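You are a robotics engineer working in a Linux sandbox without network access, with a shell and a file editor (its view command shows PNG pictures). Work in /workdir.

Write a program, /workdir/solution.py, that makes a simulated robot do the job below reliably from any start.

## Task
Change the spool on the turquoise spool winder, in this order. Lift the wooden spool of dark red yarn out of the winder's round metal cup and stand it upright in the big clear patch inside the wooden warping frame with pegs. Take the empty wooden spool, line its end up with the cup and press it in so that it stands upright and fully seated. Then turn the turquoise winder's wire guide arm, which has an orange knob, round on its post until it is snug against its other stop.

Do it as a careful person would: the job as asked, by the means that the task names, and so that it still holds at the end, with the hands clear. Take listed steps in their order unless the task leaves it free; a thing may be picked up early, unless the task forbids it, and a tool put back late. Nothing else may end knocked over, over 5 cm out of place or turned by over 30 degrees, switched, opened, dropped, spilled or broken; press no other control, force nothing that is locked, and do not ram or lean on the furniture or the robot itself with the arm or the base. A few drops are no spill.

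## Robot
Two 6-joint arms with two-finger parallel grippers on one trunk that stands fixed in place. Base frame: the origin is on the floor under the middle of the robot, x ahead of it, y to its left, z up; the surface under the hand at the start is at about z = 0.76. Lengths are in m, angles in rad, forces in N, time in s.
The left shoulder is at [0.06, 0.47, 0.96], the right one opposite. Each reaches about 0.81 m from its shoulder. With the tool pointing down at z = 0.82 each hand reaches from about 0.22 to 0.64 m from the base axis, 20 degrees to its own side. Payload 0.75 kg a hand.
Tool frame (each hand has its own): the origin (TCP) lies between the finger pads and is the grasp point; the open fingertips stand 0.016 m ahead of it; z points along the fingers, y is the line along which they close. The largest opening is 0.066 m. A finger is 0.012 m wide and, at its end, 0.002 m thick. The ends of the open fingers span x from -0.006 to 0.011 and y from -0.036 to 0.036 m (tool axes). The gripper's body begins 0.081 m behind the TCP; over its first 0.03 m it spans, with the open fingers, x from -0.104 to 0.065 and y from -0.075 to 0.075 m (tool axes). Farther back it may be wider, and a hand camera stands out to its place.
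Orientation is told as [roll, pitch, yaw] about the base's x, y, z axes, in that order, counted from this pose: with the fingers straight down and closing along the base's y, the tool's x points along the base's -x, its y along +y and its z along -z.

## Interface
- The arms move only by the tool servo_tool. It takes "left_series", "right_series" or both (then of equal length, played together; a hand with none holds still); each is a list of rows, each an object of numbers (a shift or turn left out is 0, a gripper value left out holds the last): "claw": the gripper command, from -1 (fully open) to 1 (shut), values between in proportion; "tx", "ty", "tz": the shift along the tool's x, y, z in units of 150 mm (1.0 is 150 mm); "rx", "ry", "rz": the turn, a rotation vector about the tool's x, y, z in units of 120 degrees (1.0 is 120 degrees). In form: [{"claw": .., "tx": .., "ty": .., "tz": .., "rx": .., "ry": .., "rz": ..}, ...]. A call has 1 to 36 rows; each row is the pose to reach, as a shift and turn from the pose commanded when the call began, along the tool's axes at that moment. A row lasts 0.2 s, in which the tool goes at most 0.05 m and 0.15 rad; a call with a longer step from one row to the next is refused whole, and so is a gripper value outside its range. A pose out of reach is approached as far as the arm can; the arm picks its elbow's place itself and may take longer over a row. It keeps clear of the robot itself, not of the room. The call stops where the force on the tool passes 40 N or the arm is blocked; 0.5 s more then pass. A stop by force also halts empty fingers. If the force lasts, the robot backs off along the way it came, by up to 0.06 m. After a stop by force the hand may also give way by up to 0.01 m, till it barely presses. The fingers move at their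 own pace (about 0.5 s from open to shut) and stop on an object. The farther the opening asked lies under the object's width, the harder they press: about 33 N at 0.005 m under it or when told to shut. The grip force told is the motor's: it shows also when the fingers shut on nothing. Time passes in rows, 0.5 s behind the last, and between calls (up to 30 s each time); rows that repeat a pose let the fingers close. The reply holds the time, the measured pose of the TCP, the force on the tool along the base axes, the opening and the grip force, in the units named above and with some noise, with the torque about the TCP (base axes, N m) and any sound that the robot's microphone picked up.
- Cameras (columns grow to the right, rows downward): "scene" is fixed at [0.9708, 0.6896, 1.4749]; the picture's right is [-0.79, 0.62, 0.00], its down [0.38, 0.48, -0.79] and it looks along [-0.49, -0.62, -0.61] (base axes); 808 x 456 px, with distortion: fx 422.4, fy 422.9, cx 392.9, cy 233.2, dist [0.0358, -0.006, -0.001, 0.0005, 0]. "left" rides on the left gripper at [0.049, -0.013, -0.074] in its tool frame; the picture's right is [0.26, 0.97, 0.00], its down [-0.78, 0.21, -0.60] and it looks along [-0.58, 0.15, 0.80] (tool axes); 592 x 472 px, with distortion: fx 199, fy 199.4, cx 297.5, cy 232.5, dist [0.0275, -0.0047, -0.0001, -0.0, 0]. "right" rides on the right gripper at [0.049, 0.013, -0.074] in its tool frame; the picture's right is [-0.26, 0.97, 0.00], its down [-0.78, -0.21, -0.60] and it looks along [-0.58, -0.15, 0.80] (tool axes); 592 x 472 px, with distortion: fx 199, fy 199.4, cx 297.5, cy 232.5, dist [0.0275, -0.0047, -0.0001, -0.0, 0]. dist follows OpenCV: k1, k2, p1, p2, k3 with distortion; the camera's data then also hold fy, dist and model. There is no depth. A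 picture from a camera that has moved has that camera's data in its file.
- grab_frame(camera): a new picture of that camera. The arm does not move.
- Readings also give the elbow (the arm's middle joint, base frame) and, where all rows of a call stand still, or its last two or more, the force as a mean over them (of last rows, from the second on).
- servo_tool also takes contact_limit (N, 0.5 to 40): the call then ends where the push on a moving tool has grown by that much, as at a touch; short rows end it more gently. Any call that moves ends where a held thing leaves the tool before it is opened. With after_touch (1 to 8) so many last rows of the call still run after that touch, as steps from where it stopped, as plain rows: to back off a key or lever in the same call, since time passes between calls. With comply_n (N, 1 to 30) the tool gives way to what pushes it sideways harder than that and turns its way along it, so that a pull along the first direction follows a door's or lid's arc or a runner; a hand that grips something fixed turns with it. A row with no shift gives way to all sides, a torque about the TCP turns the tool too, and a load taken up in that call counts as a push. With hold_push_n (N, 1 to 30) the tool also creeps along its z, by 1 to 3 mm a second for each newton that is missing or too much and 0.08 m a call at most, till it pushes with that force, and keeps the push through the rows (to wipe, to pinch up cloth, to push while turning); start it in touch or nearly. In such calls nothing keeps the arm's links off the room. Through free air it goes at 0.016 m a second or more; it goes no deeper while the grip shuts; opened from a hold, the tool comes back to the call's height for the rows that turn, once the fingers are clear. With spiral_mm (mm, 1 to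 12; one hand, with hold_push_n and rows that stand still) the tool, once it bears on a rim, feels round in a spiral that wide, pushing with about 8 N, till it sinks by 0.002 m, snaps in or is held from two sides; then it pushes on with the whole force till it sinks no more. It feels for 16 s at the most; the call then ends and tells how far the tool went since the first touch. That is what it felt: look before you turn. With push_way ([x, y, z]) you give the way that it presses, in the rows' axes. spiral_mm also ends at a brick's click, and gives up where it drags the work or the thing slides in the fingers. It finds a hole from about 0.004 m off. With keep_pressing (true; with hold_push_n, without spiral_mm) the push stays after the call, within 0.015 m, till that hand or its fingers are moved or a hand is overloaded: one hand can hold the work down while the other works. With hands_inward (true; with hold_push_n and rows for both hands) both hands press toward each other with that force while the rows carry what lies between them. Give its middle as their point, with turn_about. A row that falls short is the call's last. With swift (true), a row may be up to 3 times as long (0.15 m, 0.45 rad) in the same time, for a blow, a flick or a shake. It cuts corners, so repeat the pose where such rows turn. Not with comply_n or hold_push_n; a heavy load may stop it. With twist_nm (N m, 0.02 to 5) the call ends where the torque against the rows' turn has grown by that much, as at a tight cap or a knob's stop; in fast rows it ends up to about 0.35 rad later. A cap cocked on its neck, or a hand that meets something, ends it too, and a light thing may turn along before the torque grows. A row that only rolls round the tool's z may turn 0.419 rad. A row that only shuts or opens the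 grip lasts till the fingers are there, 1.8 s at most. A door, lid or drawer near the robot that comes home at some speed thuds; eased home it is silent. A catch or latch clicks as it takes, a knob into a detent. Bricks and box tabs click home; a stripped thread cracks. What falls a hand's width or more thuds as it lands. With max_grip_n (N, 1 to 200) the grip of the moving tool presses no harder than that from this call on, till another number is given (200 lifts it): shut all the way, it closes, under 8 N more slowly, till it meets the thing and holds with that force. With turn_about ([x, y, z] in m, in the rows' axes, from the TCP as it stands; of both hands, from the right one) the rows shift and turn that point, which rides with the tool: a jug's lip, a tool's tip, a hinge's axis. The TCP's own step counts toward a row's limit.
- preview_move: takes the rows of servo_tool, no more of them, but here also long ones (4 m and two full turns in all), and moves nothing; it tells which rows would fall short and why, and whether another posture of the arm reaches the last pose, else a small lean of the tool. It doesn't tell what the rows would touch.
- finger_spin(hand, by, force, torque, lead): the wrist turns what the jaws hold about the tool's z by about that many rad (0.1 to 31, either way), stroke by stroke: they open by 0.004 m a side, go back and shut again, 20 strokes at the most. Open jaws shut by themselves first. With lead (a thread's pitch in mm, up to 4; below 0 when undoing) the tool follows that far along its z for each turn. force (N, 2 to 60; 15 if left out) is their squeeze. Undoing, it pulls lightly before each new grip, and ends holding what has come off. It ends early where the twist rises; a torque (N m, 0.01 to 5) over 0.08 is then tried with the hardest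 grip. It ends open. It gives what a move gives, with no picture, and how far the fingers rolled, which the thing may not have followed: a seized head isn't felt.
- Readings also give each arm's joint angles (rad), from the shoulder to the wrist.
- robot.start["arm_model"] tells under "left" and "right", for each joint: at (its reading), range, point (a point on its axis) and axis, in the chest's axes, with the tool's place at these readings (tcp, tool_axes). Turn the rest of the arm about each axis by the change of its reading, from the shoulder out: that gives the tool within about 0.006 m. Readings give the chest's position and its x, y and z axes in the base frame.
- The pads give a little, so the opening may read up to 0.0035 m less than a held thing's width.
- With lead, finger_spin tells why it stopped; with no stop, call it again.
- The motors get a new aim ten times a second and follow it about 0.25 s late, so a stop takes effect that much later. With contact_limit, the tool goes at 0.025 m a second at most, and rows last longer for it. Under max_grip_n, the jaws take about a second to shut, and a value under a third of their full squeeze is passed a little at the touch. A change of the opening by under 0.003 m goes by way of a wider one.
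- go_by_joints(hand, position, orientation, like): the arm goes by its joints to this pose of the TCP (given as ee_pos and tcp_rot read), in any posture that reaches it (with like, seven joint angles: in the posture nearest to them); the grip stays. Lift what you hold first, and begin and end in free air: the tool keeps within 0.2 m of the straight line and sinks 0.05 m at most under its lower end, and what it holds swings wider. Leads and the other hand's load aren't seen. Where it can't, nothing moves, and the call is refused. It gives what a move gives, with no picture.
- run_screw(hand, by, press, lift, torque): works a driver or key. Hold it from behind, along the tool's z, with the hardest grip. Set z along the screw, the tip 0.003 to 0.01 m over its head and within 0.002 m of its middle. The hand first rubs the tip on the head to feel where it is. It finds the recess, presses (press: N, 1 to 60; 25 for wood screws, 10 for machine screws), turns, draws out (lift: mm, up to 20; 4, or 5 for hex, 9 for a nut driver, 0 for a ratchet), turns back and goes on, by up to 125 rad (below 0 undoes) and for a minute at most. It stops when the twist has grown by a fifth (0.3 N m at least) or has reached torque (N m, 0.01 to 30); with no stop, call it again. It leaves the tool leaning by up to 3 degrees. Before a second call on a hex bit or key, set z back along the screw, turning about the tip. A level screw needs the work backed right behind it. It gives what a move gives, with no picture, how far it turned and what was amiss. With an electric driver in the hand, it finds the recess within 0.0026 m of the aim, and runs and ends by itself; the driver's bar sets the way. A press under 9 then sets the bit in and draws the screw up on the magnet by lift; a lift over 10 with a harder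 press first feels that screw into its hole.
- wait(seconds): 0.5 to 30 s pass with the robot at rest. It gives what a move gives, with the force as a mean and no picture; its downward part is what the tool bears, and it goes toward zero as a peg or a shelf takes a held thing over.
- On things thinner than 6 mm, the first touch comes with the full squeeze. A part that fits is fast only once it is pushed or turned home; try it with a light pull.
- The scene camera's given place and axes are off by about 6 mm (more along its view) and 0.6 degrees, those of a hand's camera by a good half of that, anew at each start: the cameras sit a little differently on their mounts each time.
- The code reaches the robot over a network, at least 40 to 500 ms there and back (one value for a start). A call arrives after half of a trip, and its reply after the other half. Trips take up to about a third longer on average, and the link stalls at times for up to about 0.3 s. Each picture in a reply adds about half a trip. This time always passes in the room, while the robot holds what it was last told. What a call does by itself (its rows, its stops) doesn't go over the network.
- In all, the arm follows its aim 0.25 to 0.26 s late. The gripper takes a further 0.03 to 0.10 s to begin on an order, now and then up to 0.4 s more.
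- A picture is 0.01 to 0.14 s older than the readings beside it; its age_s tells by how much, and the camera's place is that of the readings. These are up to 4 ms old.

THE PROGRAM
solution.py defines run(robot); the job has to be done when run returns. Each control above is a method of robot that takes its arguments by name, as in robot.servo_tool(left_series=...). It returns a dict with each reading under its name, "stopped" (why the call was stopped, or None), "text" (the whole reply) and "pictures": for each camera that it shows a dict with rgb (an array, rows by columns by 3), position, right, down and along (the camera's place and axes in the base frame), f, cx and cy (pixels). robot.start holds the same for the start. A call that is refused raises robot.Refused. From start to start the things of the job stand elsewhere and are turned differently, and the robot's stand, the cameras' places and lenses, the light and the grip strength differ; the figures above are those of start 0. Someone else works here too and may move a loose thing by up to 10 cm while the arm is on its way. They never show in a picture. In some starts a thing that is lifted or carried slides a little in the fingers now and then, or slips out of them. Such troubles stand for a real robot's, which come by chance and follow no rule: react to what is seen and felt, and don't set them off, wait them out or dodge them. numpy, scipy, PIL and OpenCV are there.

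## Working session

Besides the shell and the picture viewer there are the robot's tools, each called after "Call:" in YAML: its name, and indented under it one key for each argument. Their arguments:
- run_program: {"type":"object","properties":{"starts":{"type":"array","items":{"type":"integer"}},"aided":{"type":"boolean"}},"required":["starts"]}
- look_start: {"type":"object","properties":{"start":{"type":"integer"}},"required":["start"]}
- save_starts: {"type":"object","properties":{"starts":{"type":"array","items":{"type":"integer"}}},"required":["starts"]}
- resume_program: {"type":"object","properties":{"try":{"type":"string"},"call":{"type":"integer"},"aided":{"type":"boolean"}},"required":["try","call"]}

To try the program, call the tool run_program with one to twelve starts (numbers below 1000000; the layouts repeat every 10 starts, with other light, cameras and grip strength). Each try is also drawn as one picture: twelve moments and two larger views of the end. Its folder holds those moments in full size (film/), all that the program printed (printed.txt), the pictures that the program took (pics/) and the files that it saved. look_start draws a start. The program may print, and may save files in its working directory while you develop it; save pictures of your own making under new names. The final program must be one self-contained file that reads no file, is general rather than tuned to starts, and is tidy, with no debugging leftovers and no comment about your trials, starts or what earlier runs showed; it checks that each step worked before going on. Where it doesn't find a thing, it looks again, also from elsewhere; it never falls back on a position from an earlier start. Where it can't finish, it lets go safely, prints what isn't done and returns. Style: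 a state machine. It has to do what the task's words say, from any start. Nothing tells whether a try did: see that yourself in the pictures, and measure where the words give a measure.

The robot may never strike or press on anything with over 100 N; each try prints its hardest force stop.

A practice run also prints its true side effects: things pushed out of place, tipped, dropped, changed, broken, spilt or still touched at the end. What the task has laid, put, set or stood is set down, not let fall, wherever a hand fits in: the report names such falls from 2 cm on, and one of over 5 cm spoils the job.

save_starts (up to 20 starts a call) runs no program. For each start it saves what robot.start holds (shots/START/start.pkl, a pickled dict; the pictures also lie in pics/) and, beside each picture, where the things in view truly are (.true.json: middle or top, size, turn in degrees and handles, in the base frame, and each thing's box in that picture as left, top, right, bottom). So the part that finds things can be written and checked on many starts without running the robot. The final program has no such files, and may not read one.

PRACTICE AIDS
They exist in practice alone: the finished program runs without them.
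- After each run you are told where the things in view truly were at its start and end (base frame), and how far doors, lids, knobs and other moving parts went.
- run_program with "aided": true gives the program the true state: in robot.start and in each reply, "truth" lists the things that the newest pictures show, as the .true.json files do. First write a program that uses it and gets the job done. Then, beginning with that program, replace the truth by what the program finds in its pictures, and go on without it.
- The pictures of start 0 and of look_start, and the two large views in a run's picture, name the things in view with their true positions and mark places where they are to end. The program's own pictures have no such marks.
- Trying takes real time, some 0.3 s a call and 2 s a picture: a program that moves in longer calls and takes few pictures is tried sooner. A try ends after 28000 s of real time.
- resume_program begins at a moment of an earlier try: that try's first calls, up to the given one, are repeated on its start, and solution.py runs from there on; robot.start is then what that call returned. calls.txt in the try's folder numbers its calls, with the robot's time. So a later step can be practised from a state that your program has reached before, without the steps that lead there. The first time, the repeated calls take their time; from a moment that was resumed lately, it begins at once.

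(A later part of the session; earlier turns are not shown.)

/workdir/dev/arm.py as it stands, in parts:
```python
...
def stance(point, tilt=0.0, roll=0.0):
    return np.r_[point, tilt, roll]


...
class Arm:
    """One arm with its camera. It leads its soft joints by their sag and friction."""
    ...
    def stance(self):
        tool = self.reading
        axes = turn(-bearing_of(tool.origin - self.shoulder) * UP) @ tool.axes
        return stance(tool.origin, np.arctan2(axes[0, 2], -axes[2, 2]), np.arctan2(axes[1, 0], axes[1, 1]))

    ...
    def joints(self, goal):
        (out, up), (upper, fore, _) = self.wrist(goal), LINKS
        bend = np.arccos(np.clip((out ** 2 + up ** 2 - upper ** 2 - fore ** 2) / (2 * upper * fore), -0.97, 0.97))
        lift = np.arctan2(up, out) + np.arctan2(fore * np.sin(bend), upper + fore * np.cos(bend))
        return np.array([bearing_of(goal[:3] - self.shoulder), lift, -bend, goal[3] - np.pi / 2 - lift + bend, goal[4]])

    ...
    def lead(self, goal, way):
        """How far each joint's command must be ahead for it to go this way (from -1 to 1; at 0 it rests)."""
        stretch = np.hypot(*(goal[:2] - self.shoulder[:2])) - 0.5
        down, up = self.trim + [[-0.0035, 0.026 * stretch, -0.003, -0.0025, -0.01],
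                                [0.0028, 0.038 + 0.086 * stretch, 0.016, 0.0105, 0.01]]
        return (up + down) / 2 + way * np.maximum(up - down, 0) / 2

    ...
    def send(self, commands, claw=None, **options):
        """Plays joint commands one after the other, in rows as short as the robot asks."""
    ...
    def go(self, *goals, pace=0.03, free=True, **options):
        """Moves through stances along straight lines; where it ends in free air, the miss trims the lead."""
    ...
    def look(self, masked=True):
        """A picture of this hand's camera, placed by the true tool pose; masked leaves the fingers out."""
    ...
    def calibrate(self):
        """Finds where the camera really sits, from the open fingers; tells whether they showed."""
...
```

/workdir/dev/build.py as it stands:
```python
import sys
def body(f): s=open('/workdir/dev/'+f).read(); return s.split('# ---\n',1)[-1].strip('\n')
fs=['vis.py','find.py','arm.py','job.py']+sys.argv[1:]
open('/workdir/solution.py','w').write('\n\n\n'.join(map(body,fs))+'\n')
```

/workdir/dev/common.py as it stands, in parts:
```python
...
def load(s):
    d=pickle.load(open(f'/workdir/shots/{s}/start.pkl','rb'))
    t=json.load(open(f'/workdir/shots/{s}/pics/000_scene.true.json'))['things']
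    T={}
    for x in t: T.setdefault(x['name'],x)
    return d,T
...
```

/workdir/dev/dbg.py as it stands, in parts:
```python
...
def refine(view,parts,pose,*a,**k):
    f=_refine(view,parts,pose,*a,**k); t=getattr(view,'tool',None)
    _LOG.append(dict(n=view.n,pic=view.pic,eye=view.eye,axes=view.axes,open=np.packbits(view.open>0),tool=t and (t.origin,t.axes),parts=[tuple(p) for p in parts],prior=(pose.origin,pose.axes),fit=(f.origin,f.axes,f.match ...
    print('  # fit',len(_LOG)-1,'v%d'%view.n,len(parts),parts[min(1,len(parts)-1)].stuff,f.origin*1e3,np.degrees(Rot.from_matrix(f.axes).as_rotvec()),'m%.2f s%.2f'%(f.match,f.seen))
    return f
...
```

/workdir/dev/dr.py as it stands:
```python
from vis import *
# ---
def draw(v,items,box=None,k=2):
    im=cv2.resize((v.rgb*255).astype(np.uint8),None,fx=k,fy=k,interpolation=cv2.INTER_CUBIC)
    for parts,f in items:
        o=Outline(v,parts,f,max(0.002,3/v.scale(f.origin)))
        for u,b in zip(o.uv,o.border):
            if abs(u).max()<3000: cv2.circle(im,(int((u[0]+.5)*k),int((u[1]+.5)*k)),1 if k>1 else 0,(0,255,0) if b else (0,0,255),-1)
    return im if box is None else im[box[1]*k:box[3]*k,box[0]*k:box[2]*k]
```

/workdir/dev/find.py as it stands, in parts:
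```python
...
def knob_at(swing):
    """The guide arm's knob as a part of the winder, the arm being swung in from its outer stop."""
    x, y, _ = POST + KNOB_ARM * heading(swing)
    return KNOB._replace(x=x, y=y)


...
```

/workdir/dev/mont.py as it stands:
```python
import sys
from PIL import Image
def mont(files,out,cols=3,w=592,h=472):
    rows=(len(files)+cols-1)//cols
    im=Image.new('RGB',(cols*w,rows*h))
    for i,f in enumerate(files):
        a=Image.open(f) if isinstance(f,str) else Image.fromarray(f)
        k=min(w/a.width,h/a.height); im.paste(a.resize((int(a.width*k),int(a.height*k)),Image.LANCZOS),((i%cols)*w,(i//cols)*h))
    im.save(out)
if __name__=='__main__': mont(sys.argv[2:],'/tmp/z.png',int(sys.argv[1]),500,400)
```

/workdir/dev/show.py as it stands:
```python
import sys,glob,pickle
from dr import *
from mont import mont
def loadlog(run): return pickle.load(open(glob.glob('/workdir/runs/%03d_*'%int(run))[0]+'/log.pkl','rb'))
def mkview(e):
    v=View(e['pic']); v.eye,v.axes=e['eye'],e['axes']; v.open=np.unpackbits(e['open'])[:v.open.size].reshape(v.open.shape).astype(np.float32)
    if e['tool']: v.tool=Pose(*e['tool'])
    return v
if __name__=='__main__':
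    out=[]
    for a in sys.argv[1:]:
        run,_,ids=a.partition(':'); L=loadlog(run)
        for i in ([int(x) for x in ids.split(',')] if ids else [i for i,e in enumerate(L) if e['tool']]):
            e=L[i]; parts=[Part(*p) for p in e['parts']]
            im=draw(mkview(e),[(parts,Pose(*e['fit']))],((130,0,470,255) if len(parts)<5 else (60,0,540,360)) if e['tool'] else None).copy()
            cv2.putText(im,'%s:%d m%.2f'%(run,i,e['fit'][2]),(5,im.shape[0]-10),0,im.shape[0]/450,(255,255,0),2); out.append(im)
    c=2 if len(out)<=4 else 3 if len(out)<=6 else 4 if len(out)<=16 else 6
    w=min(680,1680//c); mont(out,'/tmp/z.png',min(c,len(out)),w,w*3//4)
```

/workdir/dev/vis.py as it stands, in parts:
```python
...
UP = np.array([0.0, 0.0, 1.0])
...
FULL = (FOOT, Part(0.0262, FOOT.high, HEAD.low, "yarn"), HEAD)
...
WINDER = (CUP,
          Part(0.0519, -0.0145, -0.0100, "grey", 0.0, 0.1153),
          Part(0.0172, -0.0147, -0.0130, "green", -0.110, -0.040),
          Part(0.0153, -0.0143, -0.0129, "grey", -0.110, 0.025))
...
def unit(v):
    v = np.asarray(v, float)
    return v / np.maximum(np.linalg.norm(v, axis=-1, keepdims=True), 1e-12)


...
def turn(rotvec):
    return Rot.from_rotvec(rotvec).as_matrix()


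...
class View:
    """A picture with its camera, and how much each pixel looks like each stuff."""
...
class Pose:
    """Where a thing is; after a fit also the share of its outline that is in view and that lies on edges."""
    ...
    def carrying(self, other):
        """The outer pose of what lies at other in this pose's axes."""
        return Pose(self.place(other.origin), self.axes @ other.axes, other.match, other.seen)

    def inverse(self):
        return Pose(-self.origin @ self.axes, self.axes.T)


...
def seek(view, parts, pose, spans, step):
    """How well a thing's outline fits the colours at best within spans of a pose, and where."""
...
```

```bash
cd /workdir/runs/006_start0; sed 's/^  # //; s/  */ /g; s/\[ /[/g' trace.txt | grep -v "^fit"
```

```text
r go t11.2 [292.1 -519.8 1099.5 0.3 0.1] miss [2.1 0.2 -0.5 0.3 0.1] F [1 0 0] w66.1/0 g0.0
l go t15.9 [400.4 17.3 1014.8 29.8 0. ] miss [0.5 1.1 -1.2 -0.2 0. ] F [0 2 -2] w66.1/0 
skew left [8.8 -0.6 3.4] -> [460.7 -93.5 827.7] mount [0.4 2. 2.2]
l go t21.2 [552.8 356.2 1059.3 25.1 -0.1] miss [0.9 -1.6 -0.7 0.1 -0.1] F [-6 0 -5] w66.1/0 
skew left [8. -1.4 4.4] -> [835.1 190.8 766.5] mount [0.4 2. 2.2]
patch [749.1 309.8 766.5]
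l go t26.8 [425.3 -20.4 998. 49.1 2.4] miss [0.3 0. 1.3 0.2 -0.1] F [0 1 -2] w66.1/0 f[480 -80 887]/0
skew left [8.5 -1. -2. ] -> [466.1 -90.5 826.7] mount [0.4 2. 2.2]
l go t30.2 [452.3 -62.6 955.1 49.8 9.2] miss [-0.4 -0.6 1.2 0.1 -0. ] F [2 -3 -1] w66.1/0 f[480 -80 887]/0
skew left [0.6 -0.9 -8.6] -> [476.9 -83.4 827. ] mount [0.4 2. 2.2]
l go t33.3 [480.3 -83.7 925.2 49. 9.1] miss [1.7 2.1 -0.2 -0.2 -0. ] F [4 -3 0] w66.1/0 f[480 -80 887]/0
l go t34.9 [478.7 -86.3 926.6 49.3 9.3] miss [0.1 -0.5 1.2 0.2 0.2] F [3 -4 -1] w66.1/0 f[480 -80 887]/0
skew left [0.4 -1.9 -8.4] -> [477.8 -84.1 826.6] mount [0.4 2. 2.2]
l go t37.6 [479.1 -86.3 923.7 47.8 8.7] miss [-0.5 0.2 -1.2 -0.4 -0.2] F [4 -5 1] w66.1/0 f[480 -80 887]/0
l go t39.3 [479.4 -86.7 924.1 48.2 8.9] miss [-0.2 -0.2 -0.8 -0. 0. ] F [5 -5 -1] w66.1/0 f[480 -80 887]/0
l rest t40.9 [479.8 -86.5 924.6 48.1 9.1] F [6 -7 0] w53.5/33 f[480 -80 888]/0
head in tool [0.8 0.3 -5. ] [-42.9 -0.9 -37.9]
l go t44.4 [479.9 -85.7 951.8 48. 9. ] miss [0.1 0.8 -2.8 -0.1 -0. ] F [2 -2 -3] w53.5/34 f[480 -79 915]/0
head in tool [0.8 0.5 -4.3] [-43.4 -0.6 -37.4]
l go t51.2 [668.7 326.8 1041.3 47.5 7.9] miss [-1.1 -0.9 2.4 0.1 -0.2] F [-15 2 -8] w53.5/33 f[664 335 1002]/1
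head in tool [1.2 0.8 -5.7] [-42.8 -0.4 -38.1]
l go t55.9 [753.9 308.1 894.9 46. 8.5] miss [0.1 0.3 -3.2 -0.4 0.2] F [1 0 -4] w53.5/33 f[748 319 856]/2
head in tool [1. 0.6 -4.2] [-43.7 -0.5 -37.1]
l go t58.2 [752.5 309.1 881. 47.4 8.3] miss [-0.2 0.8 -3.1 -0.4 0.1] F [-8 2 -4] w53.5/33 f[748 320 842]/1
l go t59.9 [752.1 309.2 880.2 47.6 8.1] miss [-0.6 0.9 -3.9 -0.3 -0.1] F [-3 1 -4] w53.5/33 f[748 320 841]/1
l go t61.6 [752.7 307.7 885.9 48.2 8.5] miss [0. -0.6 1.8 0.4 0.3] F [2 -2 -3] w53.5/33 f[749 319 846]/0
l go t63.2 [753.8 307.8 883.7 48.4 8.3] miss [1.1 -0.5 3.6 0.6 0. ] F [9 -2 -2] w53.5/34 f[751 319 844]/0
l go t64.8 [751.4 308.1 873.5 47.5 8.1] miss [-1.3 -0.2 -2.6 -0.3 -0.1] F [-13 3 -5] w53.5/33 f[747 319 834]/1
l go t66.5 [754. 307.6 875.7 48.3 8.3] miss [1.3 -0.7 3.6 0.4 0.1] F [2 0 -3] w53.5/33 f[751 319 836]/0
l go t68.2 [751.3 308.3 865.3 47.4 8.1] miss [-1.4 0. -2.8 -0.4 -0.1] F [-6 1 -3] w53.5/33 f[747 320 826]/1
l go t69.8 [754.3 307.1 868.7 48.6 8.4] miss [1.6 -1.2 4.6 0.8 0.2] F [6 -1 -2] w53.5/33 f[751 319 829]/0
l go t71.4 [751. 308. 858.1 47.5 8.1] miss [-1.7 -0.3 -2. -0.3 -0.1] F [-4 1 -4] w53.5/33 f[747 320 819]/1
l go t73.0 [754.2 307.5 860.2 48.5 8.4] miss [1.5 -0.8 4.1 0.6 0.1] F [15 -3 -3] w53.5/34 f[751 320 821]/0
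l go t74.7 [751.9 308.1 851.5 47.7 8.1] miss [-0.8 -0.2 -0.6 -0.1 -0.1] F [-3 0 -2] w53.5/33 f[748 320 812]/1
l go t76.3 [753.9 308.3 852.1 48.5 8.3] miss [1.2 0. 4. 0.7 0.1] F [0 0 -3] w53.5/33 f[751 321 812]/0
l go t77.9 [754.3 308.1 852. 48.4 8.1] miss [1.6 -0.2 7.9 0.6 -0.1] F [15 -5 0] w53.5/32 f[751 320 812]/0
head in tool [1. 0.5 -4.3] [-43.7 -0.5 -37.1]
l rest t79.6 [754.2 308. 851.6 48.4 8.1] F [7 -1 -3] w53.5/33 f[751 320 812]/0
l rest t81.2 [754.3 307.8 852.1 48.4 7.9] F [-2 1 -2] w66.1/0 f[752 320 812]/1
head in tool [0.7 1.4 -2.6] [-44.5 -0.1 -36.1]
l go t85.6 [654.7 329.9 1012. 36.6 7.8] miss [-2.2 -0.5 -0.1 -0.3 -0.1] F [-1 -1 -2] w66.1/0 
l go t91.1 [312.9 245.8 930.4 48.6 8.7] miss [1. -0. 1.4 0.5 -0.2] F [1 0 -5] w66.1/0 e[391 205 811]/0
skew left [0.1 -1.5 -7.9] -> [386.9 199.5 753. ] mount [0.4 2. 2.2]
l go t94.3 [365.8 217.2 883.9 49.3 7.8] miss [3.1 -2.5 3.6 0.8 -0.4] F [4 -3 1] w66.1/0 e[391 205 811]/0
l go t95.9 [362.6 220.8 879.6 48.3 8.2] miss [-0.1 1.1 -0.7 -0.2 0.1] F [-1 3 -1] w66.1/0 e[391 205 811]/0
skew left [-0.4 -1.7 -7.4] -> [385.4 197.4 753.8] mount [0.4 2. 2.2]
l go t98.6 [389. 194.6 854. 48.6 7. ] miss [1.3 -0.9 1.9 0.3 -0.1] F [-2 2 -2] w66.1/0 e[391 205 811]/0
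l go t100.5 [386.7 196.1 851.1 47.9 7.3] miss [-1. 0.6 -1. -0.4 0.2] F [-1 2 -2] w66.1/0 e[391 205 811]/0
skew left [-0.8 -3.4 -7. ] -> [386.9 195.8 752.3] mount [0.4 2. 2.2]
l go t102.8 [390.2 194.2 850.8 46.8 6.4] miss [1. 0.2 0.2 0.3 -0. ] F [0 2 -4] w66.1/0 e[391 205 811]/0
l go t104.4 [389.2 194.1 850.1 46.5 6.6] miss [0. 0.1 -0.5 -0. 0.2] F [-1 1 -5] w66.1/0 e[391 205 811]/0
l rest t105.8 [389.4 194. 850.3 46.5 6.6] F [-1 1 0] w52.9/32 e[391 205 812]/0
head in tool [0.7 1.2 -2.1] [-44.1 -0.2 -36.6]
l go t108.7 [389.7 193.9 880. 46.6 6.6] miss [0.3 -0.1 -0.3 0. 0. ] F [5 -5 -2] w52.9/33 e[391 204 842]/0
head in tool [0.7 1.3 -2.1] [-44.1 -0.1 -36.6]
r go t113.4 [382.2 -172.4 985.7 20.1 -0.1] miss [-0.1 -0.1 -0.9 0.1 -0.1] F [-4 -3 -4] w66.1/0 g0.0
skew right [-1.9 -0.4 1. ] -> [474.5 -90.2 823.7] mount [-3.4 -2. -0.8]
l go t119.9 [478.1 -84.1 970.5 48.2 8.5] miss [0.1 2.4 0.2 -0.3 -0.2] F [-9 13 -6] w53.6/33 e[480 -77 929]/4
head in tool [5.4 0.7 -3.1] [-41.1 -3.3 -39.8]
l go t122.4 [480.3 -88.1 950.5 44. 4.1] miss [-0.9 1. -1.3 -0.2 -0.1] F [-10 12 -6] w53.6/33 e[476 -81 909]/2
l go t124.0 [480.5 -88.3 946.1 43.3 4.2] miss [-0.7 0.8 -5.7 -0.8 -0. ] F [2 -3 -2] w53.6/33 e[476 -81 905]/2
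l go t125.7 [481.8 -89. 953.2 44.3 4.3] miss [0.6 0.1 1.4 0.2 0.1] F [-6 7 -5] w53.6/33 e[478 -82 912]/1
l go t127.3 [480.8 -88.7 952.7 44.1 4.2] miss [-0.4 0.4 0.9 -0.1 0. ] F [-5 6 -4] w53.6/32 e[477 -82 911]/1
head in tool [5.4 0.7 -3.1] [-41.1 -3.4 -39.7]
WATCH [-1.8 -0.5 15.1] [5. -0.3] left says [-0.2 0.9 24.9]
l go t130.4 [480.6 -89.9 945. 44. 4. ] miss [-0.6 -0.8 -2.9 -0.2 -0.1] F [-8 11 -4] w53.6/33 e[476 -82 904]/2
l go t132.0 [481.4 -90.2 945.8 44.6 4.3] miss [0.2 -1.1 1.9 0.4 0.2] F [12 -15 2] w53.6/33 e[478 -83 904]/1
l go t133.8 [482. -89.7 942.9 44.5 3.9] miss [0.8 -0.6 3. 0.3 -0.1] F [1 -1 -2] w53.6/33 e[478 -83 901]/1
l go t135.4 [482.6 -90.4 943. 44.9 4.2] miss [1.4 -1.3 7.1 0.7 0.1] F [-2 4 -2] w53.6/34 e[479 -83 901]/1
WATCH [-1.4 -3.7 11.7] [3.1 2.8] left says [2.2 -2.4 15.1]
l press t138.1 [482.7 -90. 943.1 44.8 3.9] F [2 -2 12] w53.6/33 e[479 -83 901]/1
l press t139.9 [484.5 -84.5 940.4 43.5 3.4] F [7 -6 19] w53.5/34 e[479 -81 900]/4
WATCH [-1.8 -3.7 11.6] [4.5 4.6] left says [1.7 4.9 12.6]
head in tool [4.7 0.7 -3.8] [-39. -1.4 -41.9]
l rest t142.6 [485.2 -84.7 939.9 43.6 3.1] F [9 -10 0] w53.5/33 e[480 -80 900]/4
l rest t144.0 [485.5 -84.5 940.2 43.6 3.2] F [-3 4 -3] w66.1/0 e[481 -81 887]/0
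WATCH [7.9 4.1 -5.3] [1.7 -0.3] left says [3.9 -1.3 13.6]
l go t147.8 [437.8 -23. 1019.8 43.9 3.2] miss [-0.4 -1. 2.5 0.3 -0. ] F [6 -9 3] w66.1/0 
l go t152.5 [320.5 248.7 1080.2 23. 0. ] miss [0.5 -1.3 0.2 0.1 0. ] F [4 -5 5] w66.1/0 
r go t156.7 [474.9 -195.3 965.7 -0.4 33.4] miss [0.1 -0.1 -2. -0.4 0. ] F [7 4 1] w45.0/0 e[481 -81 887]/0 g0.0
skew right [-2.5 -3.4 1. ] -> [483.4 -87.1 832.8] mount [-3.4 -2. -0.8]
r go t159.2 [486.4 -193.8 957.9 0.4 32.8] miss [2.8 -1.7 1.1 0.4 -0.3] F [12 7 6] w45.0/0 e[481 -81 887]/0 g0.0
r go t160.8 [482.5 -192.8 956.1 -0.3 33.3] miss [-1.1 -0.7 -0.7 -0.3 0.1] F [-13 -8 -6] w45.0/0 e[481 -81 887]/0 g0.0
r go t162.4 [484.6 -191.5 958.4 0.3 32.9] miss [1. 0.6 1.6 0.3 -0.3] F [9 6 3] w45.0/0 e[481 -81 887]/0 g0.0
r go t164.0 [482.3 -193.1 954.1 -0.4 33.3] miss [-1.3 -1. -2.7 -0.4 0.1] F [-3 -2 -2] w45.0/0 e[481 -81 887]/0 g0.0
r go t165.6 [484.3 -191.9 958. 0.2 33.1] miss [0.7 0.2 1.2 0.2 -0. ] F [-1 0 0] w45.0/0 e[481 -81 887]/0 g0.0
r go t167.6 [483.4 -192.2 928.4 0.2 33.2] miss [-0.2 -0.1 1.6 0.2 0. ] F [8 5 3] w45.0/0 e[481 -81 887]/0 g0.0
r go t169.2 [483.6 -191.8 926.8 0.1 33.2] miss [-0. 0.3 -0. 0.1 0.1] F [8 5 2] w45.0/0 e[481 -81 887]/0 g0.0
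r rest t171.7 [483.5 -191.8 926.8 0.1 33.2] F [-4 -2 -2] w30.1/0 e[481 -81 887]/0 g0.0
r go t176.2 [455.7 -146.8 926.4 -0.1 -25.7] miss [1. 0. -0.4 -0.1 0.2] F [5 3 1] w21.8/10 e[481 -81 887]/0 g63.6
r go t177.8 [451.5 -144.9 926.4 0.1 -30.4] miss [0.9 0.3 -0.4 0.1 0. ] F [2 2 0] w21.8/10 e[481 -81 887]/0 g68.5
r go t179.4 [447.6 -143.5 926.3 0.1 -35.1] miss [1.1 0.4 -0.5 0.1 -0.1] F [5 3 0] w21.8/10 e[481 -81 887]/0 g73.4
r go t181.0 [446. -143.9 926.1 0.3 -39.5] miss [3.8 -0.9 -0.7 0.3 0.1] F [18 13 6] w21.8/10 {'heard': 'click'} e[481 -81 887]/0 g75.0
r go t183.2 [445.6 -145. 925.9 0.7 -44.8] miss [7.7 -2.6 -0.9 0.7 -0.6] F [15 9 -1] w21.6/10 e[481 -81 887]/0 g75.0
r rest t184.7 [443.2 -144.5 926.3 0.2 -44.5] F [-9 -7 -2] w39.6/0 e[481 -81 887]/0 g75.0
r go t187.3 [442.9 -144.7 989.5 -0.6 -44.4] miss [-0.3 -0.2 -6.8 -0.9 0. ] F [0 0 -2] w39.6/0 e[481 -81 887]/0 g75.0
r go t191.0 [367.9 -184.5 1004.9 9.9 0.3] miss [0.3 1.4 -1.7 -0.1 0.3] F [6 4 0] w65.5/0 g75.0
guide (np.float64(0.3719805231634176), np.float64(1.3439035240356338))
```

View /workdir/runs/006_start0/film.png

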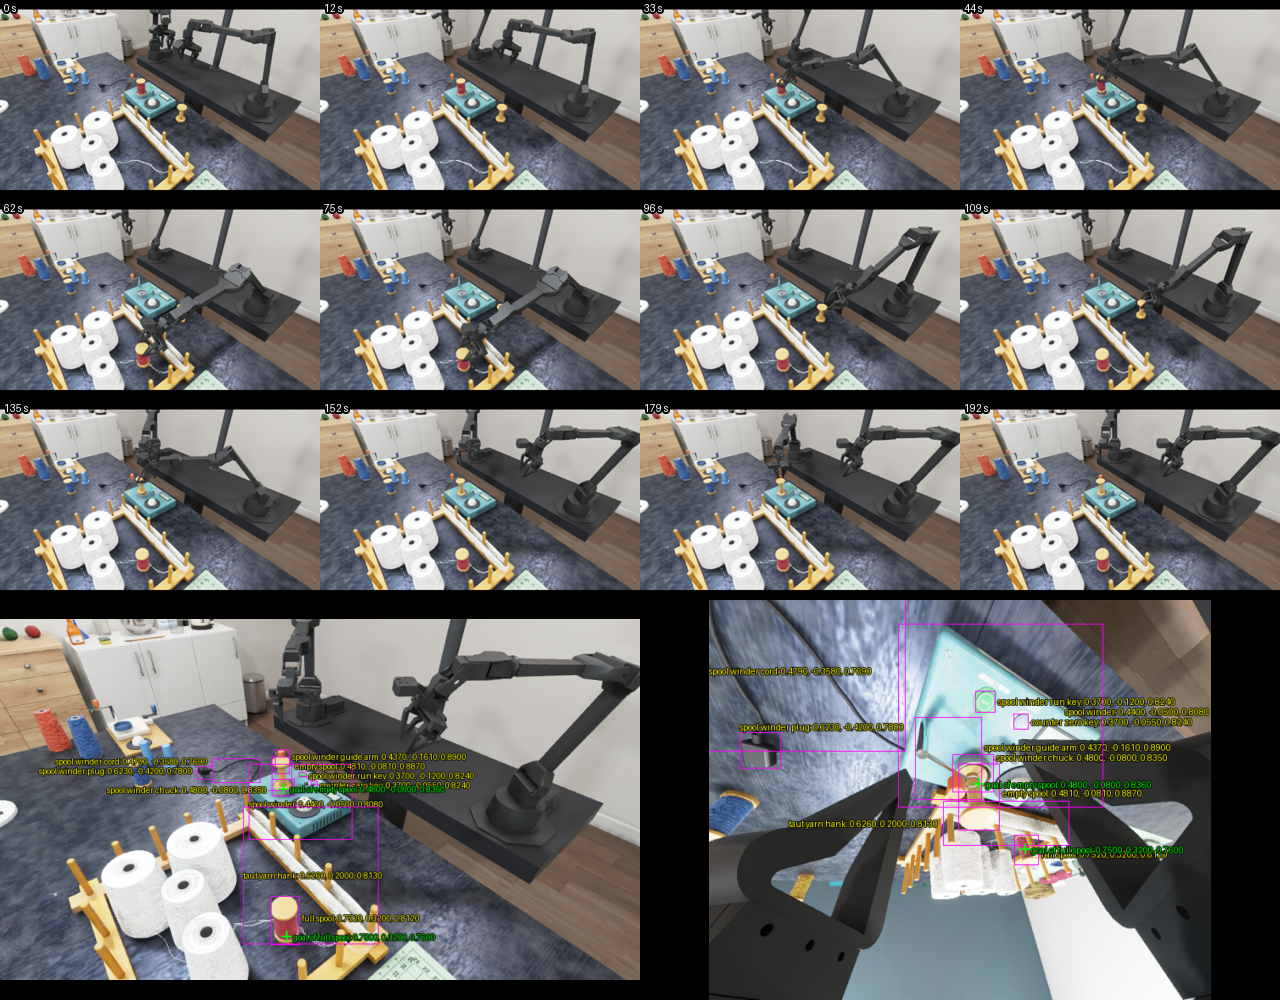

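```bash
cd /workdir/dev; export OMP_NUM_THREADS=1; grep "# fit" ../runs/006_start0/trace.txt | sed 's/^  # //; s/  */ /g; s/\[ /[/g' | sed -n '3,6p;19,34p'; python3 show.py 6:2,3,20,22,24,26,29,32,35
```

```text
fit 2 v5 8 yarn [488. -70.7 826.5] [4. -4.5 7.5] m0.43 s0.97
fit 3 v6 18 wood [830.7 188.6 763.6] [-0.9 1.1 0.5] m0.19 s0.66
fit 4 v7 8 yarn [475.4 -86.5 827.6] [2.4 -4.6 -3.6] m0.69 s0.59
fit 5 v8 8 yarn [472.3 -86.4 826.7] [0.5 0.3 -10.1] m0.85 s0.48
fit 18 v21 3 wood [389.1 196.6 781.8] [0.4 -0.1 0.2] m0.78 s0.82
fit 19 v23 5 grey [477.5 -95.1 823. ] [-1.9 -1.2 0.4] m0.61 s0.77
fit 20 v24 3 wood [483.4 -82.2 869.7] [-1. -5.2 -14.3] m0.70 s0.82
fit 21 v25 3 wood [477.4 -84.1 851.4] [0.2 -0.1 -11.4] m0.77 s0.82
fit 22 v26 5 grey [473. -91.1 830.9] [-1.6 -0.9 0.9] m0.57 s0.74
fit 23 v26 3 wood [471. -91.2 846.1] [-1.7 4. -11.3] m0.59 s1.00
fit 24 v27 5 grey [473.7 -90.2 825.3] [1.2 0.6 0.9] m0.60 s0.77
fit 25 v27 3 wood [472.5 -94.2 836.9] [-2. 3.5 -11.5] m0.60 s1.00
fit 26 v28 5 grey [474.6 -90.4 823.4] [-0.1 -0.1 0.1] m0.49 s0.78
fit 27 v28 3 wood [472.7 -94.1 835. ] [-5.2 4. -10.3] m0.71 s1.00
fit 28 v29 3 wood [480. -85.8 840.7] [-3.5 0.1 -10.3] m0.76 s0.85
fit 29 v30 5 grey [474.2 -90.4 824.1] [-0.4 -0.3 0.1] m0.51 s0.77
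fit 30 v30 3 wood [482.1 -86.4 818.8] [-0.3 1.4 -10.1] m0.69 s1.00
fit 31 v31 8 wood [482.4 -79.4 828.8] [0.7 0.1 0.9] m0.68 s0.56
fit 32 v32 8 wood [476.3 -88.4 831.5] [-0.5 3. 0.2] m0.58 s0.62
fit 33 v33 8 wood [484.8 -85. 834.2] [1.1 -1.2 0.2] m0.50 s0.52
```

View /tmp/z.png

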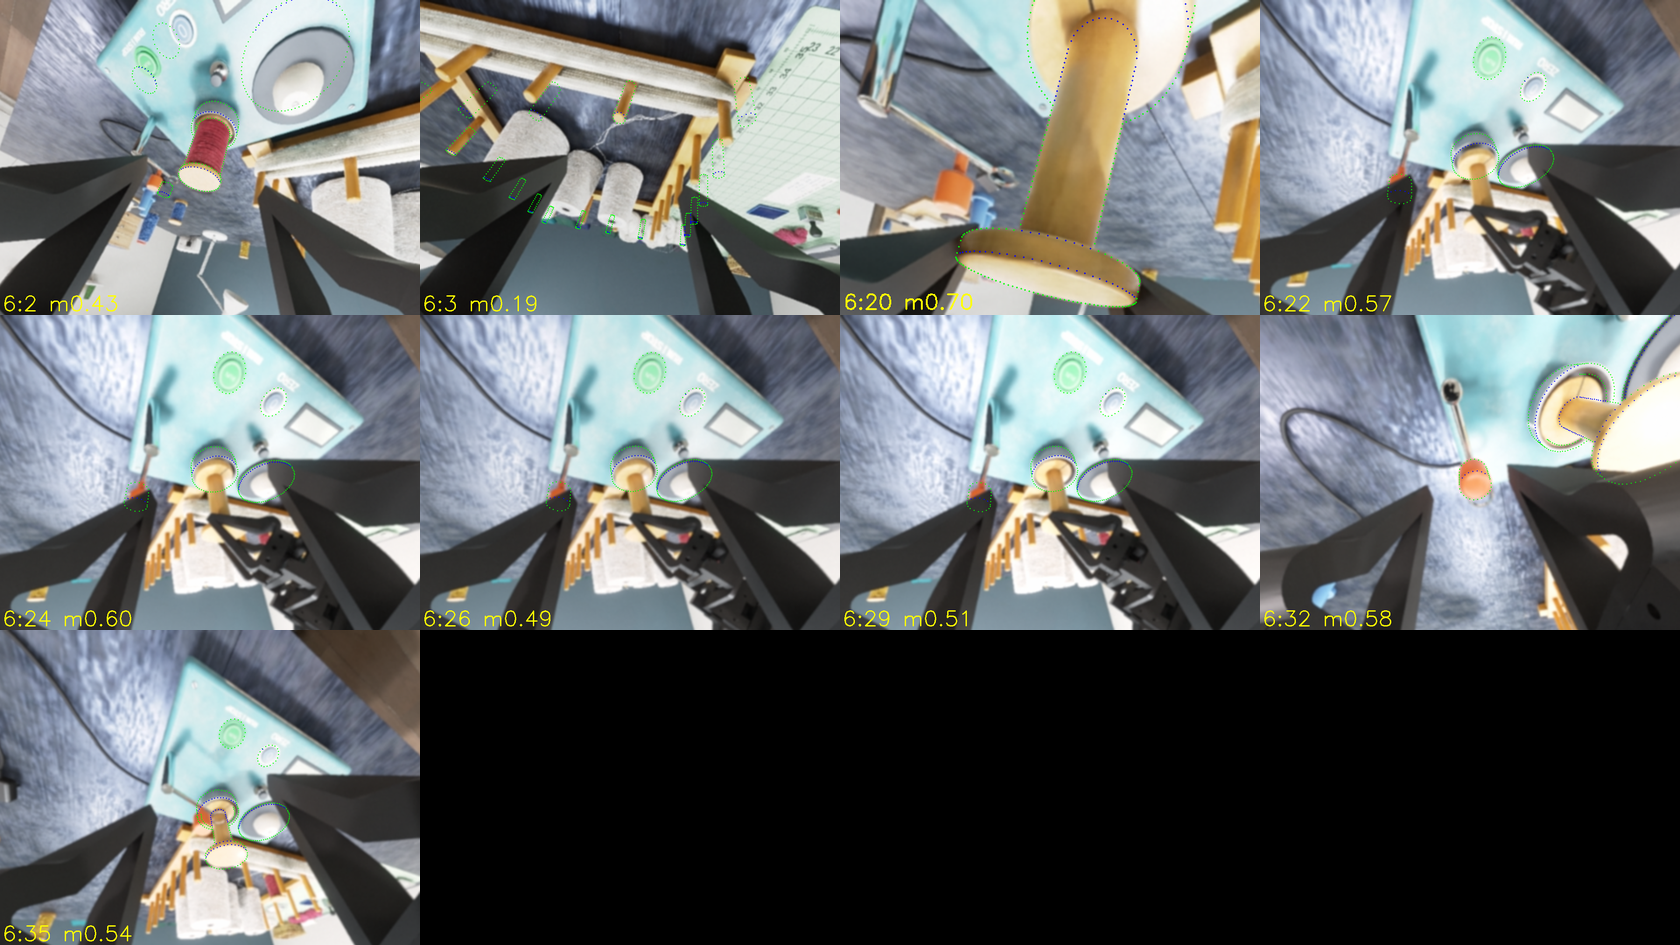

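```bash
cd /workdir/dev; cat > ex.py <<'E'
# ---
import pickle
def run(robot):
    left,right=Arm(robot,'left'),Arm(robot,'right'); A=[];B=[]
    right.go(stance([0.29,-0.52,1.1]))
    home=stance([0.46,-0.08,1.0],0.87,0.1)
    for h in (home,stance([0.36,0.18,0.97],0.87,0.1)):
      for js in ([1,1,0,0,1],[0,0,1,0,0],[0,0,0,1,0]):
        left.go(h,free=False)
        for f in (0.4,0.6,0.8,1.0,1.3):
            for sg in (1,1,-1,-1):
                q=left.joints(left.stance); l=left.lead(h,sg*f*np.array(js)); n=left.lead(h,0.)
                left.send([q+l]*3+[q+n]); A.append((h[0],js,f,sg,l-n,left.joints(left.stance)-q))
    home=stance([0.41,0.0,0.99],0.7,0.1)
    left.go(home); left.calibrate()
    for j,st in ((0,0.006),(4,0.02),(3,0.015)):
        for sg in (1,1,1,-1,-1,-1,1,1):
            e=np.eye(5)[j]; q=left.joints(left.stance); l=left.lead(home,sg*e); n=left.lead(home,0.)
            left.send([q+l+sg*st*e*t for t in (0,0.33,0.66,1,1)]+[q+n+sg*st*e])
            v=left.look(); B.append((j,sg,left.joints(left.stance),v.pic,v.eye,v.axes,left.reply['left_joint angles']))
    pickle.dump((A,B),open('ex.pkl','wb'))
E
python3 build.py ex.py dbg.py
```

```text
(no output)
```

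Call:
run_program:
  starts: [0,1]
  aided: true

```text
start 0: the program ran to its end; ended at 280 s after 181 calls; force stops 0; side effects: none; picture: runs/007_start0/film.png
truly, at the start (base frame, m): full spool middle [0.48, -0.08, 0.887], turned -90.0 degrees; space inside the warping board top [0.75, 0.32, 0.76], turned -90.0 degrees; empty spool middle [0.391, 0.205, 0.811], turned -180.0 degrees; spool winder chuck top [0.48, -0.08, 0.836], turned -90.0 degrees; spool winder guide arm middle [0.455, -0.185, 0.89], turned to 0.0 degrees (shut 0.0, open 75.0); spool winder run key middle [0.37, -0.12, 0.824], slid to -0.0 (shut 0.0, open 0.002); counter zero key middle [0.37, -0.055, 0.824], slid to -0.0 (shut 0.0, open 0.002); spool winder chuck middle [0.48, -0.08, 0.835], turned to -0.0 degrees (shut 0.0, open 360.0); spool winder middle [0.44, -0.05, 0.808], turned -90.0 degrees
truly, at the end (base frame, m): full spool middle [0.48, -0.08, 0.887], turned -90.0 degrees; space inside the warping board top [0.75, 0.32, 0.76], turned -90.0 degrees; empty spool middle [0.391, 0.205, 0.811], turned -180.0 degrees; spool winder chuck top [0.48, -0.08, 0.836], turned -90.0 degrees; spool winder guide arm middle [0.455, -0.185, 0.89], turned to 0.0 degrees (shut 0.0, open 75.0); counter zero key middle [0.37, -0.055, 0.824], slid to -0.0 (shut 0.0, open 0.002); spool winder chuck middle [0.48, -0.08, 0.835], turned to -0.0 degrees (shut 0.0, open 360.0); spool winder middle [0.44, -0.05, 0.808], turned -90.0 degrees; spool winder run key middle [0.37, -0.12, 0.824], slid to -0.0 (shut 0.0, open 0.002); taut yarn hank middle [0.626, 0.2, 0.813], turned -90.0 degrees; spool winder cord middle [0.479, -0.358, 0.769]
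truly, parts that move: spool winder guide arm turns from 0 (shut) to 75 (open) degrees: 0 at the start, 0 to 0 on the way, 0 at the end; spool winder run key slides from 0 (shut) to 2 (open) mm: -0 at the start, -0 to -0 on the way, -0 at the end; counter zero key slides from 0 (shut) to 2 (open) mm: -0 at the start, -0 to -0 on the way, -0 at the end; spool winder chuck turns from 0 (shut) to 360 (open) degrees: -0 at the start, -0 to -0 on the way, -0 at the end

start 1: the program ran to its end; ended at 239 s after 181 calls; force stops 0; side effects: none; picture: runs/007_start1/film.png
truly, at the start (base frame, m): full spool middle [0.43, -0.08, 0.887], turned -90.0 degrees; space inside the warping board top [0.7, 0.32, 0.76], turned -90.0 degrees; empty spool middle [0.319, 0.22, 0.811], turned -79.0 degrees; spool winder chuck top [0.43, -0.08, 0.836], turned -90.0 degrees; spool winder guide arm middle [0.405, -0.185, 0.89], turned to 0.0 degrees (shut 0.0, open 75.0); spool winder run key middle [0.32, -0.12, 0.824], slid to -0.0 (shut 0.0, open 0.002); counter zero key middle [0.32, -0.055, 0.824], slid to -0.0 (shut 0.0, open 0.002); spool winder chuck middle [0.43, -0.08, 0.835], turned to -0.0 degrees (shut 0.0, open 360.0); spool winder middle [0.39, -0.05, 0.808], turned -90.0 degrees; taut yarn hank middle [0.576, 0.2, 0.813], turned -90.0 degrees; spool winder cord middle [0.429, -0.358, 0.769]
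truly, at the end (base frame, m): full spool middle [0.43, -0.08, 0.887], turned -90.0 degrees; space inside the warping board top [0.7, 0.32, 0.76], turned -90.0 degrees; empty spool middle [0.319, 0.22, 0.811], turned -79.0 degrees; spool winder chuck top [0.43, -0.08, 0.836], turned -90.0 degrees; spool winder guide arm middle [0.405, -0.185, 0.89], turned to 0.0 degrees (shut 0.0, open 75.0); spool winder chuck middle [0.43, -0.08, 0.835], turned to -0.0 degrees (shut 0.0, open 360.0); counter zero key middle [0.32, -0.055, 0.824], slid to -0.0 (shut 0.0, open 0.002); spool winder middle [0.39, -0.05, 0.808], turned -90.0 degrees; spool winder run key middle [0.32, -0.12, 0.824], slid to -0.0 (shut 0.0, open 0.002); taut yarn hank middle [0.576, 0.2, 0.813], turned -90.0 degrees; spool winder cord middle [0.429, -0.358, 0.769]; yarn cone middle [0.786, 0.079, 0.847], turned -90.0 degrees; spool winder plug middle [0.573, -0.42, 0.78], turned -88.0 degrees
truly, parts that move: spool winder guide arm turns from 0 (shut) to 75 (open) degrees: 0 at the start, 0 to 0 on the way, 0 at the end; spool winder run key slides from 0 (shut) to 2 (open) mm: -0 at the start, -0 to -0 on the way, -0 at the end; counter zero key slides from 0 (shut) to 2 (open) mm: -0 at the start, -0 to -0 on the way, -0 at the end; spool winder chuck turns from 0 (shut) to 360 (open) degrees: -0 at the start, -0 to -0 on the way, -0 at the end
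```

```bash
cd /workdir/dev; export OMP_NUM_THREADS=1; cat > t7.py <<'E'
from find import *
from arm import *
import pickle
np.set_printoptions(precision=1,suppress=True,linewidth=220)
whole=FULL+WINDER+(knob_at(0.),)
for s in (0,1):
    A,B=pickle.load(open(f'../runs/007_start{s}/ex.pkl','rb'))
    for h in (0.46,0.36):
        for j in range(5):
            r=[a for a in A if a[0]==h and a[1][j]]
            print(s,h,'j%d'%j,'half %.1f'%(r[12][4][j]*1e3),' | '.join(' '.join('%.1f'%(a[5][j]*1e3) for a in r[k:k+4]) for k in range(0,20,4)))
    cup=Pose([0.48-0.05*s,-0.08,0.83]); last=None; out=[]
    for j,sg,q,pic,eye,axes,ja in B:
        v=View(pic); v.eye,v.axes=eye,axes; cam=Pose(eye,axes.T)
        if last is None:
            fs=[]
            for r in np.radians([-10,-5,0,5,10]):
                g=Pose(cup.origin,turn(r*unit([.4,-.5,-.76]))); fs.append(refine(v,whole,seek(v,whole,g,(.03,.03,.015),.003)[1]))
            f=max(fs,key=lambda f:f.match)
        else: f=refine(v,whole,last)
        f=last=refine(v,whole,f); c=f.inverse().carrying(cam); out.append((j,sg,q,c,cam,f.match))
    for a,b in zip(out,out[1:]):
        W=turn(b[2][0]*UP); rv=lambda x,y:Rot.from_matrix(y.axes@x.axes.T).as_rotvec()@W*1e3
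        print('j%d %+d dq %.1f'%(b[0],b[1],(b[2]-a[2])[b[0]]*1e3),'true-read rot',rv(a[3],b[3])-rv(a[4],b[4]),'pos',((b[3].origin-a[3].origin)-(b[4].origin-a[4].origin))@W*1e3,'m%.2f'%b[5])
E
python3 t7.py | sed 's/  */ /g'
```

```text
0 0.46 j0 half 3.1 0.6 0.5 -0.9 0.3 | 0.1 0.4 -0.3 0.1 | -0.0 -0.4 1.1 -0.1 | -0.1 -0.3 -0.5 -0.8 | -0.6 0.4 -1.7 -1.6
0 0.46 j1 half 24.4 0.9 0.5 -0.2 -0.2 | 0.7 -0.1 0.2 -0.1 | 0.8 0.8 -1.0 0.6 | 0.9 0.6 -0.0 0.3 | 5.2 5.3 -8.1 -12.7
0 0.46 j2 half 9.5 1.7 0.9 -0.6 -0.5 | 2.4 0.1 0.6 0.9 | 1.7 7.5 -1.0 -0.3 | 1.0 2.7 -5.6 -3.0 | 3.1 3.0 -8.2 -7.9
0 0.46 j3 half 6.5 -0.9 2.6 -4.7 -1.5 | -3.4 -1.7 0.5 -0.6 | 2.3 4.8 0.6 -0.9 | 2.6 -0.9 -0.4 -0.9 | 3.9 5.3 -2.2 -3.2
0 0.46 j4 half 10.0 2.8 3.7 -3.1 1.8 | 0.1 3.0 -0.2 1.3 | 1.3 -0.7 2.5 -1.2 | 1.9 1.3 -2.8 -2.8 | 1.1 2.0 -2.8 -1.8
0 0.36 j0 half 3.1 -2.2 0.5 -2.4 1.4 | -1.9 0.9 0.8 -1.2 | 2.9 1.5 -3.1 0.7 | 3.2 1.2 -0.5 0.7 | -0.2 -1.0 0.5 -1.0
0 0.36 j1 half 16.5 -0.1 0.2 0.3 -0.3 | 1.2 0.5 0.0 0.0 | 0.7 0.4 0.0 0.2 | 0.6 2.3 0.0 -0.3 | 5.6 8.7 -4.4 -6.1
0 0.36 j2 half 9.5 -0.5 0.2 -0.3 0.3 | 1.4 0.9 -0.7 -0.3 | 3.0 3.1 -1.9 -0.1 | 1.7 5.3 -4.8 -0.9 | 7.1 4.1 -8.1 -3.1
0 0.36 j3 half 6.5 -0.6 -0.4 -0.4 3.0 | -0.8 -0.8 0.0 -0.4 | -2.6 -1.7 -3.7 -9.0 | -0.9 2.4 -9.5 -2.7 | -0.3 -3.2 -8.2 -6.3
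0 0.36 j4 half 10.0 1.1 5.4 -4.1 0.7 | 0.6 3.1 2.5 -4.1 | -2.3 0.8 -3.3 -1.8 | 0.3 -2.4 -3.6 -0.7 | -3.2 1.6 -2.9 -5.8
j0 +1 dq 7.0 true-read rot [-0. 1.1 0.4] pos [0.2 0.3 0.2] m0.77
j0 +1 dq 7.6 true-read rot [1.3 0.6 3.1] pos [ 0.2 -0.9 0.2] m0.75
j0 -1 dq -5.9 true-read rot [-0.1 -0.9 -0.9] pos [-0.3 0.1 -0.4] m0.78
j0 -1 dq -5.3 true-read rot [-0.8 0.5 -2. ] pos [0.3 0.6 0.1] m0.80
j0 -1 dq -6.0 true-read rot [ 0.1 -1.5 1. ] pos [-0.1 -0.4 -0.3] m0.80
j0 +1 dq 7.3 true-read rot [-0.1 1.9 -1.1] pos [0.4 0.6 0.2] m0.82
j0 +1 dq 7.0 true-read rot [0.7 0.3 2.8] pos [-0.2 -0.5 0.2] m0.74
j4 +1 dq 25.1 true-read rot [ 0.8 -0.5 0.7] pos [-0.3 -0.1 0.1] m0.78
j4 +1 dq 24.6 true-read rot [ 1.2 -0.6 -1.3] pos [ 0.1 0.4 -0.4] m0.81
j4 +1 dq 24.1 true-read rot [ 1.4 -0.9 1.3] pos [-0.4 -0.1 0.1] m0.80
j4 -1 dq -21.8 true-read rot [-0.9 0.7 -1.1] pos [-0.1 -0.2 0.2] m0.81
j4 -1 dq -20.0 true-read rot [-0.7 0.1 1.1] pos [ 0.4 0.1 -0.2] m0.79
j4 -1 dq -21.1 true-read rot [-0.5 -0.8 0.5] pos [-0.2 -0.1 0. ] m0.78
j4 +1 dq 24.7 true-read rot [ 0.6 0.7 -0.4] pos [-0. 0.2 0.1] m0.79
j4 +1 dq 26.6 true-read rot [ 1.5 -0.9 0.8] pos [-0.3 -0.3 -0.2] m0.81
j3 +1 dq 13.5 true-read rot [0.4 0.4 0.6] pos [0.1 0.4 0.4] m0.81
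j3 +1 dq 15.7 true-read rot [0.1 2.1 1.5] pos [ 0.5 -0.1 -0. ] m0.81
j3 +1 dq 18.6 true-read rot [ 0.6 -1.3 0.8] pos [-0.3 0.4 0. ] m0.81
j3 -1 dq -11.1 true-read rot [0.4 0.7 0.1] pos [ 0.1 -0.4 -0.1] m0.82
j3 -1 dq -13.7 true-read rot [-0.5 -0.7 -1.6] pos [ 0.1 0. -0.1] m0.82
j3 -1 dq -12.5 true-read rot [-0.2 -0. -0.6] pos [ 0.1 -0.2 0.1] m0.83
j3 +1 dq 14.3 true-read rot [0.7 0.1 1.4] pos [0. 0.1 0. ] m0.84
j3 +1 dq 14.7 true-read rot [-0.8 -1.3 0.6] pos [-0.3 0.5 0.1] m0.81
1 0.46 j0 half 3.1 0.6 -0.6 0.5 0.3 | -0.4 0.2 0.4 0.4 | 0.2 2.2 -0.7 0.3 | 1.1 1.1 -0.3 -1.1 | -0.3 -0.2 -3.3 -1.3
1 0.46 j1 half 24.4 -1.1 0.5 0.5 0.3 | -0.6 0.8 -0.1 0.9 | 0.5 0.6 0.8 0.0 | 1.2 4.9 -4.0 -5.5 | 7.5 13.2 -6.0 -11.6
1 0.46 j2 half 9.5 -2.9 -2.2 -0.5 -0.6 | 7.5 -1.3 1.5 1.4 | -0.8 3.6 -6.2 -0.2 | 4.8 0.5 -5.8 -3.0 | 1.1 1.8 3.2 -6.8
1 0.46 j3 half 6.5 -2.0 -1.5 -1.8 -0.6 | -0.9 0.5 0.5 0.4 | -0.9 -0.7 3.2 -1.4 | 8.2 4.4 -3.7 -0.4 | 0.8 4.2 -2.2 -3.7
1 0.46 j4 half 10.0 4.5 -1.6 1.6 1.1 | 0.1 0.1 1.8 -0.6 | 2.6 1.9 -4.2 2.3 | 4.0 3.9 -1.7 -6.7 | -2.0 -2.2 -7.4 -3.9
1 0.36 j0 half 3.1 -2.2 2.0 -1.2 -0.8 | -1.2 -1.9 -0.3 -1.0 | -0.7 0.8 -2.4 0.2 | 4.9 -2.2 -1.0 0.7 | 1.2 0.4 -1.0 -0.8
1 0.36 j1 half 16.5 -0.8 0.3 0.4 0.5 | 0.5 -0.3 -0.2 0.2 | 0.5 0.2 0.2 -0.0 | 1.3 4.4 0.2 0.4 | 9.5 12.9 -1.7 -0.5
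1 0.36 j2 half 9.5 1.8 -0.1 -0.2 -0.3 | 0.3 2.6 -1.8 1.1 | 4.7 3.4 0.1 -2.6 | 1.5 2.3 -6.0 -0.7 | 7.5 6.2 -6.2 -1.6
1 0.36 j3 half 6.5 -0.1 1.2 -0.0 -0.4 | -0.8 -5.5 0.4 -0.0 | 2.4 -1.1 -0.0 1.6 | -0.4 -0.7 -4.7 -8.5 | -0.4 -1.0 -3.2 -4.8
1 0.36 j4 half 10.0 -2.2 2.5 -0.4 -1.9 | 3.9 1.0 1.2 0.1 | -2.5 1.9 -0.2 0.9 | 1.1 3.2 -3.8 -0.6 | 0.8 -1.0 4.0 0.4
j0 +1 dq 6.4 true-read rot [-0.2 -0.2 -0.6] pos [0.2 0.3 0.2] m0.79
j0 +1 dq 6.9 true-read rot [-0.2 -1. 0.3] pos [-0.1 -0.2 -0.2] m0.77
j0 -1 dq -7.9 true-read rot [ 0.3 1.5 -0.2] pos [ 0.1 -0.1 0. ] m0.78
j0 -1 dq -8.3 true-read rot [-0.7 0. -0.4] pos [ 0.1 0.1 -0.4] m0.78
j0 -1 dq -6.7 true-read rot [-0.2 -1.8 -0. ] pos [-0.5 0. 0.2] m0.80
j0 +1 dq 6.1 true-read rot [ 0.7 1.7 -0. ] pos [0.4 0. 0.2] m0.78
j0 +1 dq 6.5 true-read rot [-0.6 -0.6 -0.3] pos [-0. -0. -0.2] m0.79
j4 +1 dq 18.0 true-read rot [ 0.7 0.9 -0.1] pos [-0.2 0.1 0.4] m0.78
j4 +1 dq 21.0 true-read rot [0.3 1.3 0.5] pos [ 0.4 0.1 -0. ] m0.78
j4 +1 dq 26.6 true-read rot [-0.1 0.3 -0.2] pos [-0. -0. 0.1] m0.78
j4 -1 dq -22.3 true-read rot [-0.5 -0.4 0.2] pos [0. 0. 0.] m0.80
j4 -1 dq -23.4 true-read rot [ 0.5 -1.2 -0.3] pos [-0.3 0. -0.3] m0.79
j4 -1 dq -27.3 true-read rot [-0.7 -1. -0.1] pos [-0. -0. 0.1] m0.80
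j4 +1 dq 22.9 true-read rot [0.4 0.8 0.2] pos [ 0.1 -0.1 -0.2] m0.79
j4 +1 dq 23.2 true-read rot [0.2 1.8 0.1] pos [0.1 0. 0.1] m0.80
j3 +1 dq 14.8 true-read rot [-0.3 -0.9 -0.9] pos [-0. -0.2 0.1] m0.79
j3 +1 dq 14.5 true-read rot [-0.8 -0.4 -0.9] pos [-0.2 0.1 0.1] m0.78
j3 +1 dq 17.7 true-read rot [-1.6 -0.8 -3. ] pos [-0.2 0.4 0. ] m0.78
j3 -1 dq -13.4 true-read rot [ 1.2 -0.5 2.5] pos [-0. -0.4 -0.1] m0.78
j3 -1 dq -13.0 true-read rot [0.8 1.4 0.7] pos [ 0.4 -0.2 -0.1] m0.79
j3 -1 dq -8.0 true-read rot [-0.1 -0.2 1. ] pos [-0.2 0.1 -0.1] m0.78
j3 +1 dq 10.5 true-read rot [-0.4 0.3 -1.5] pos [0.1 0.1 0. ] m0.79
j3 +1 dq 7.3 true-read rot [-0.4 -1. -0.5] pos [-0.1 0.1 -0.2] m0.79
```

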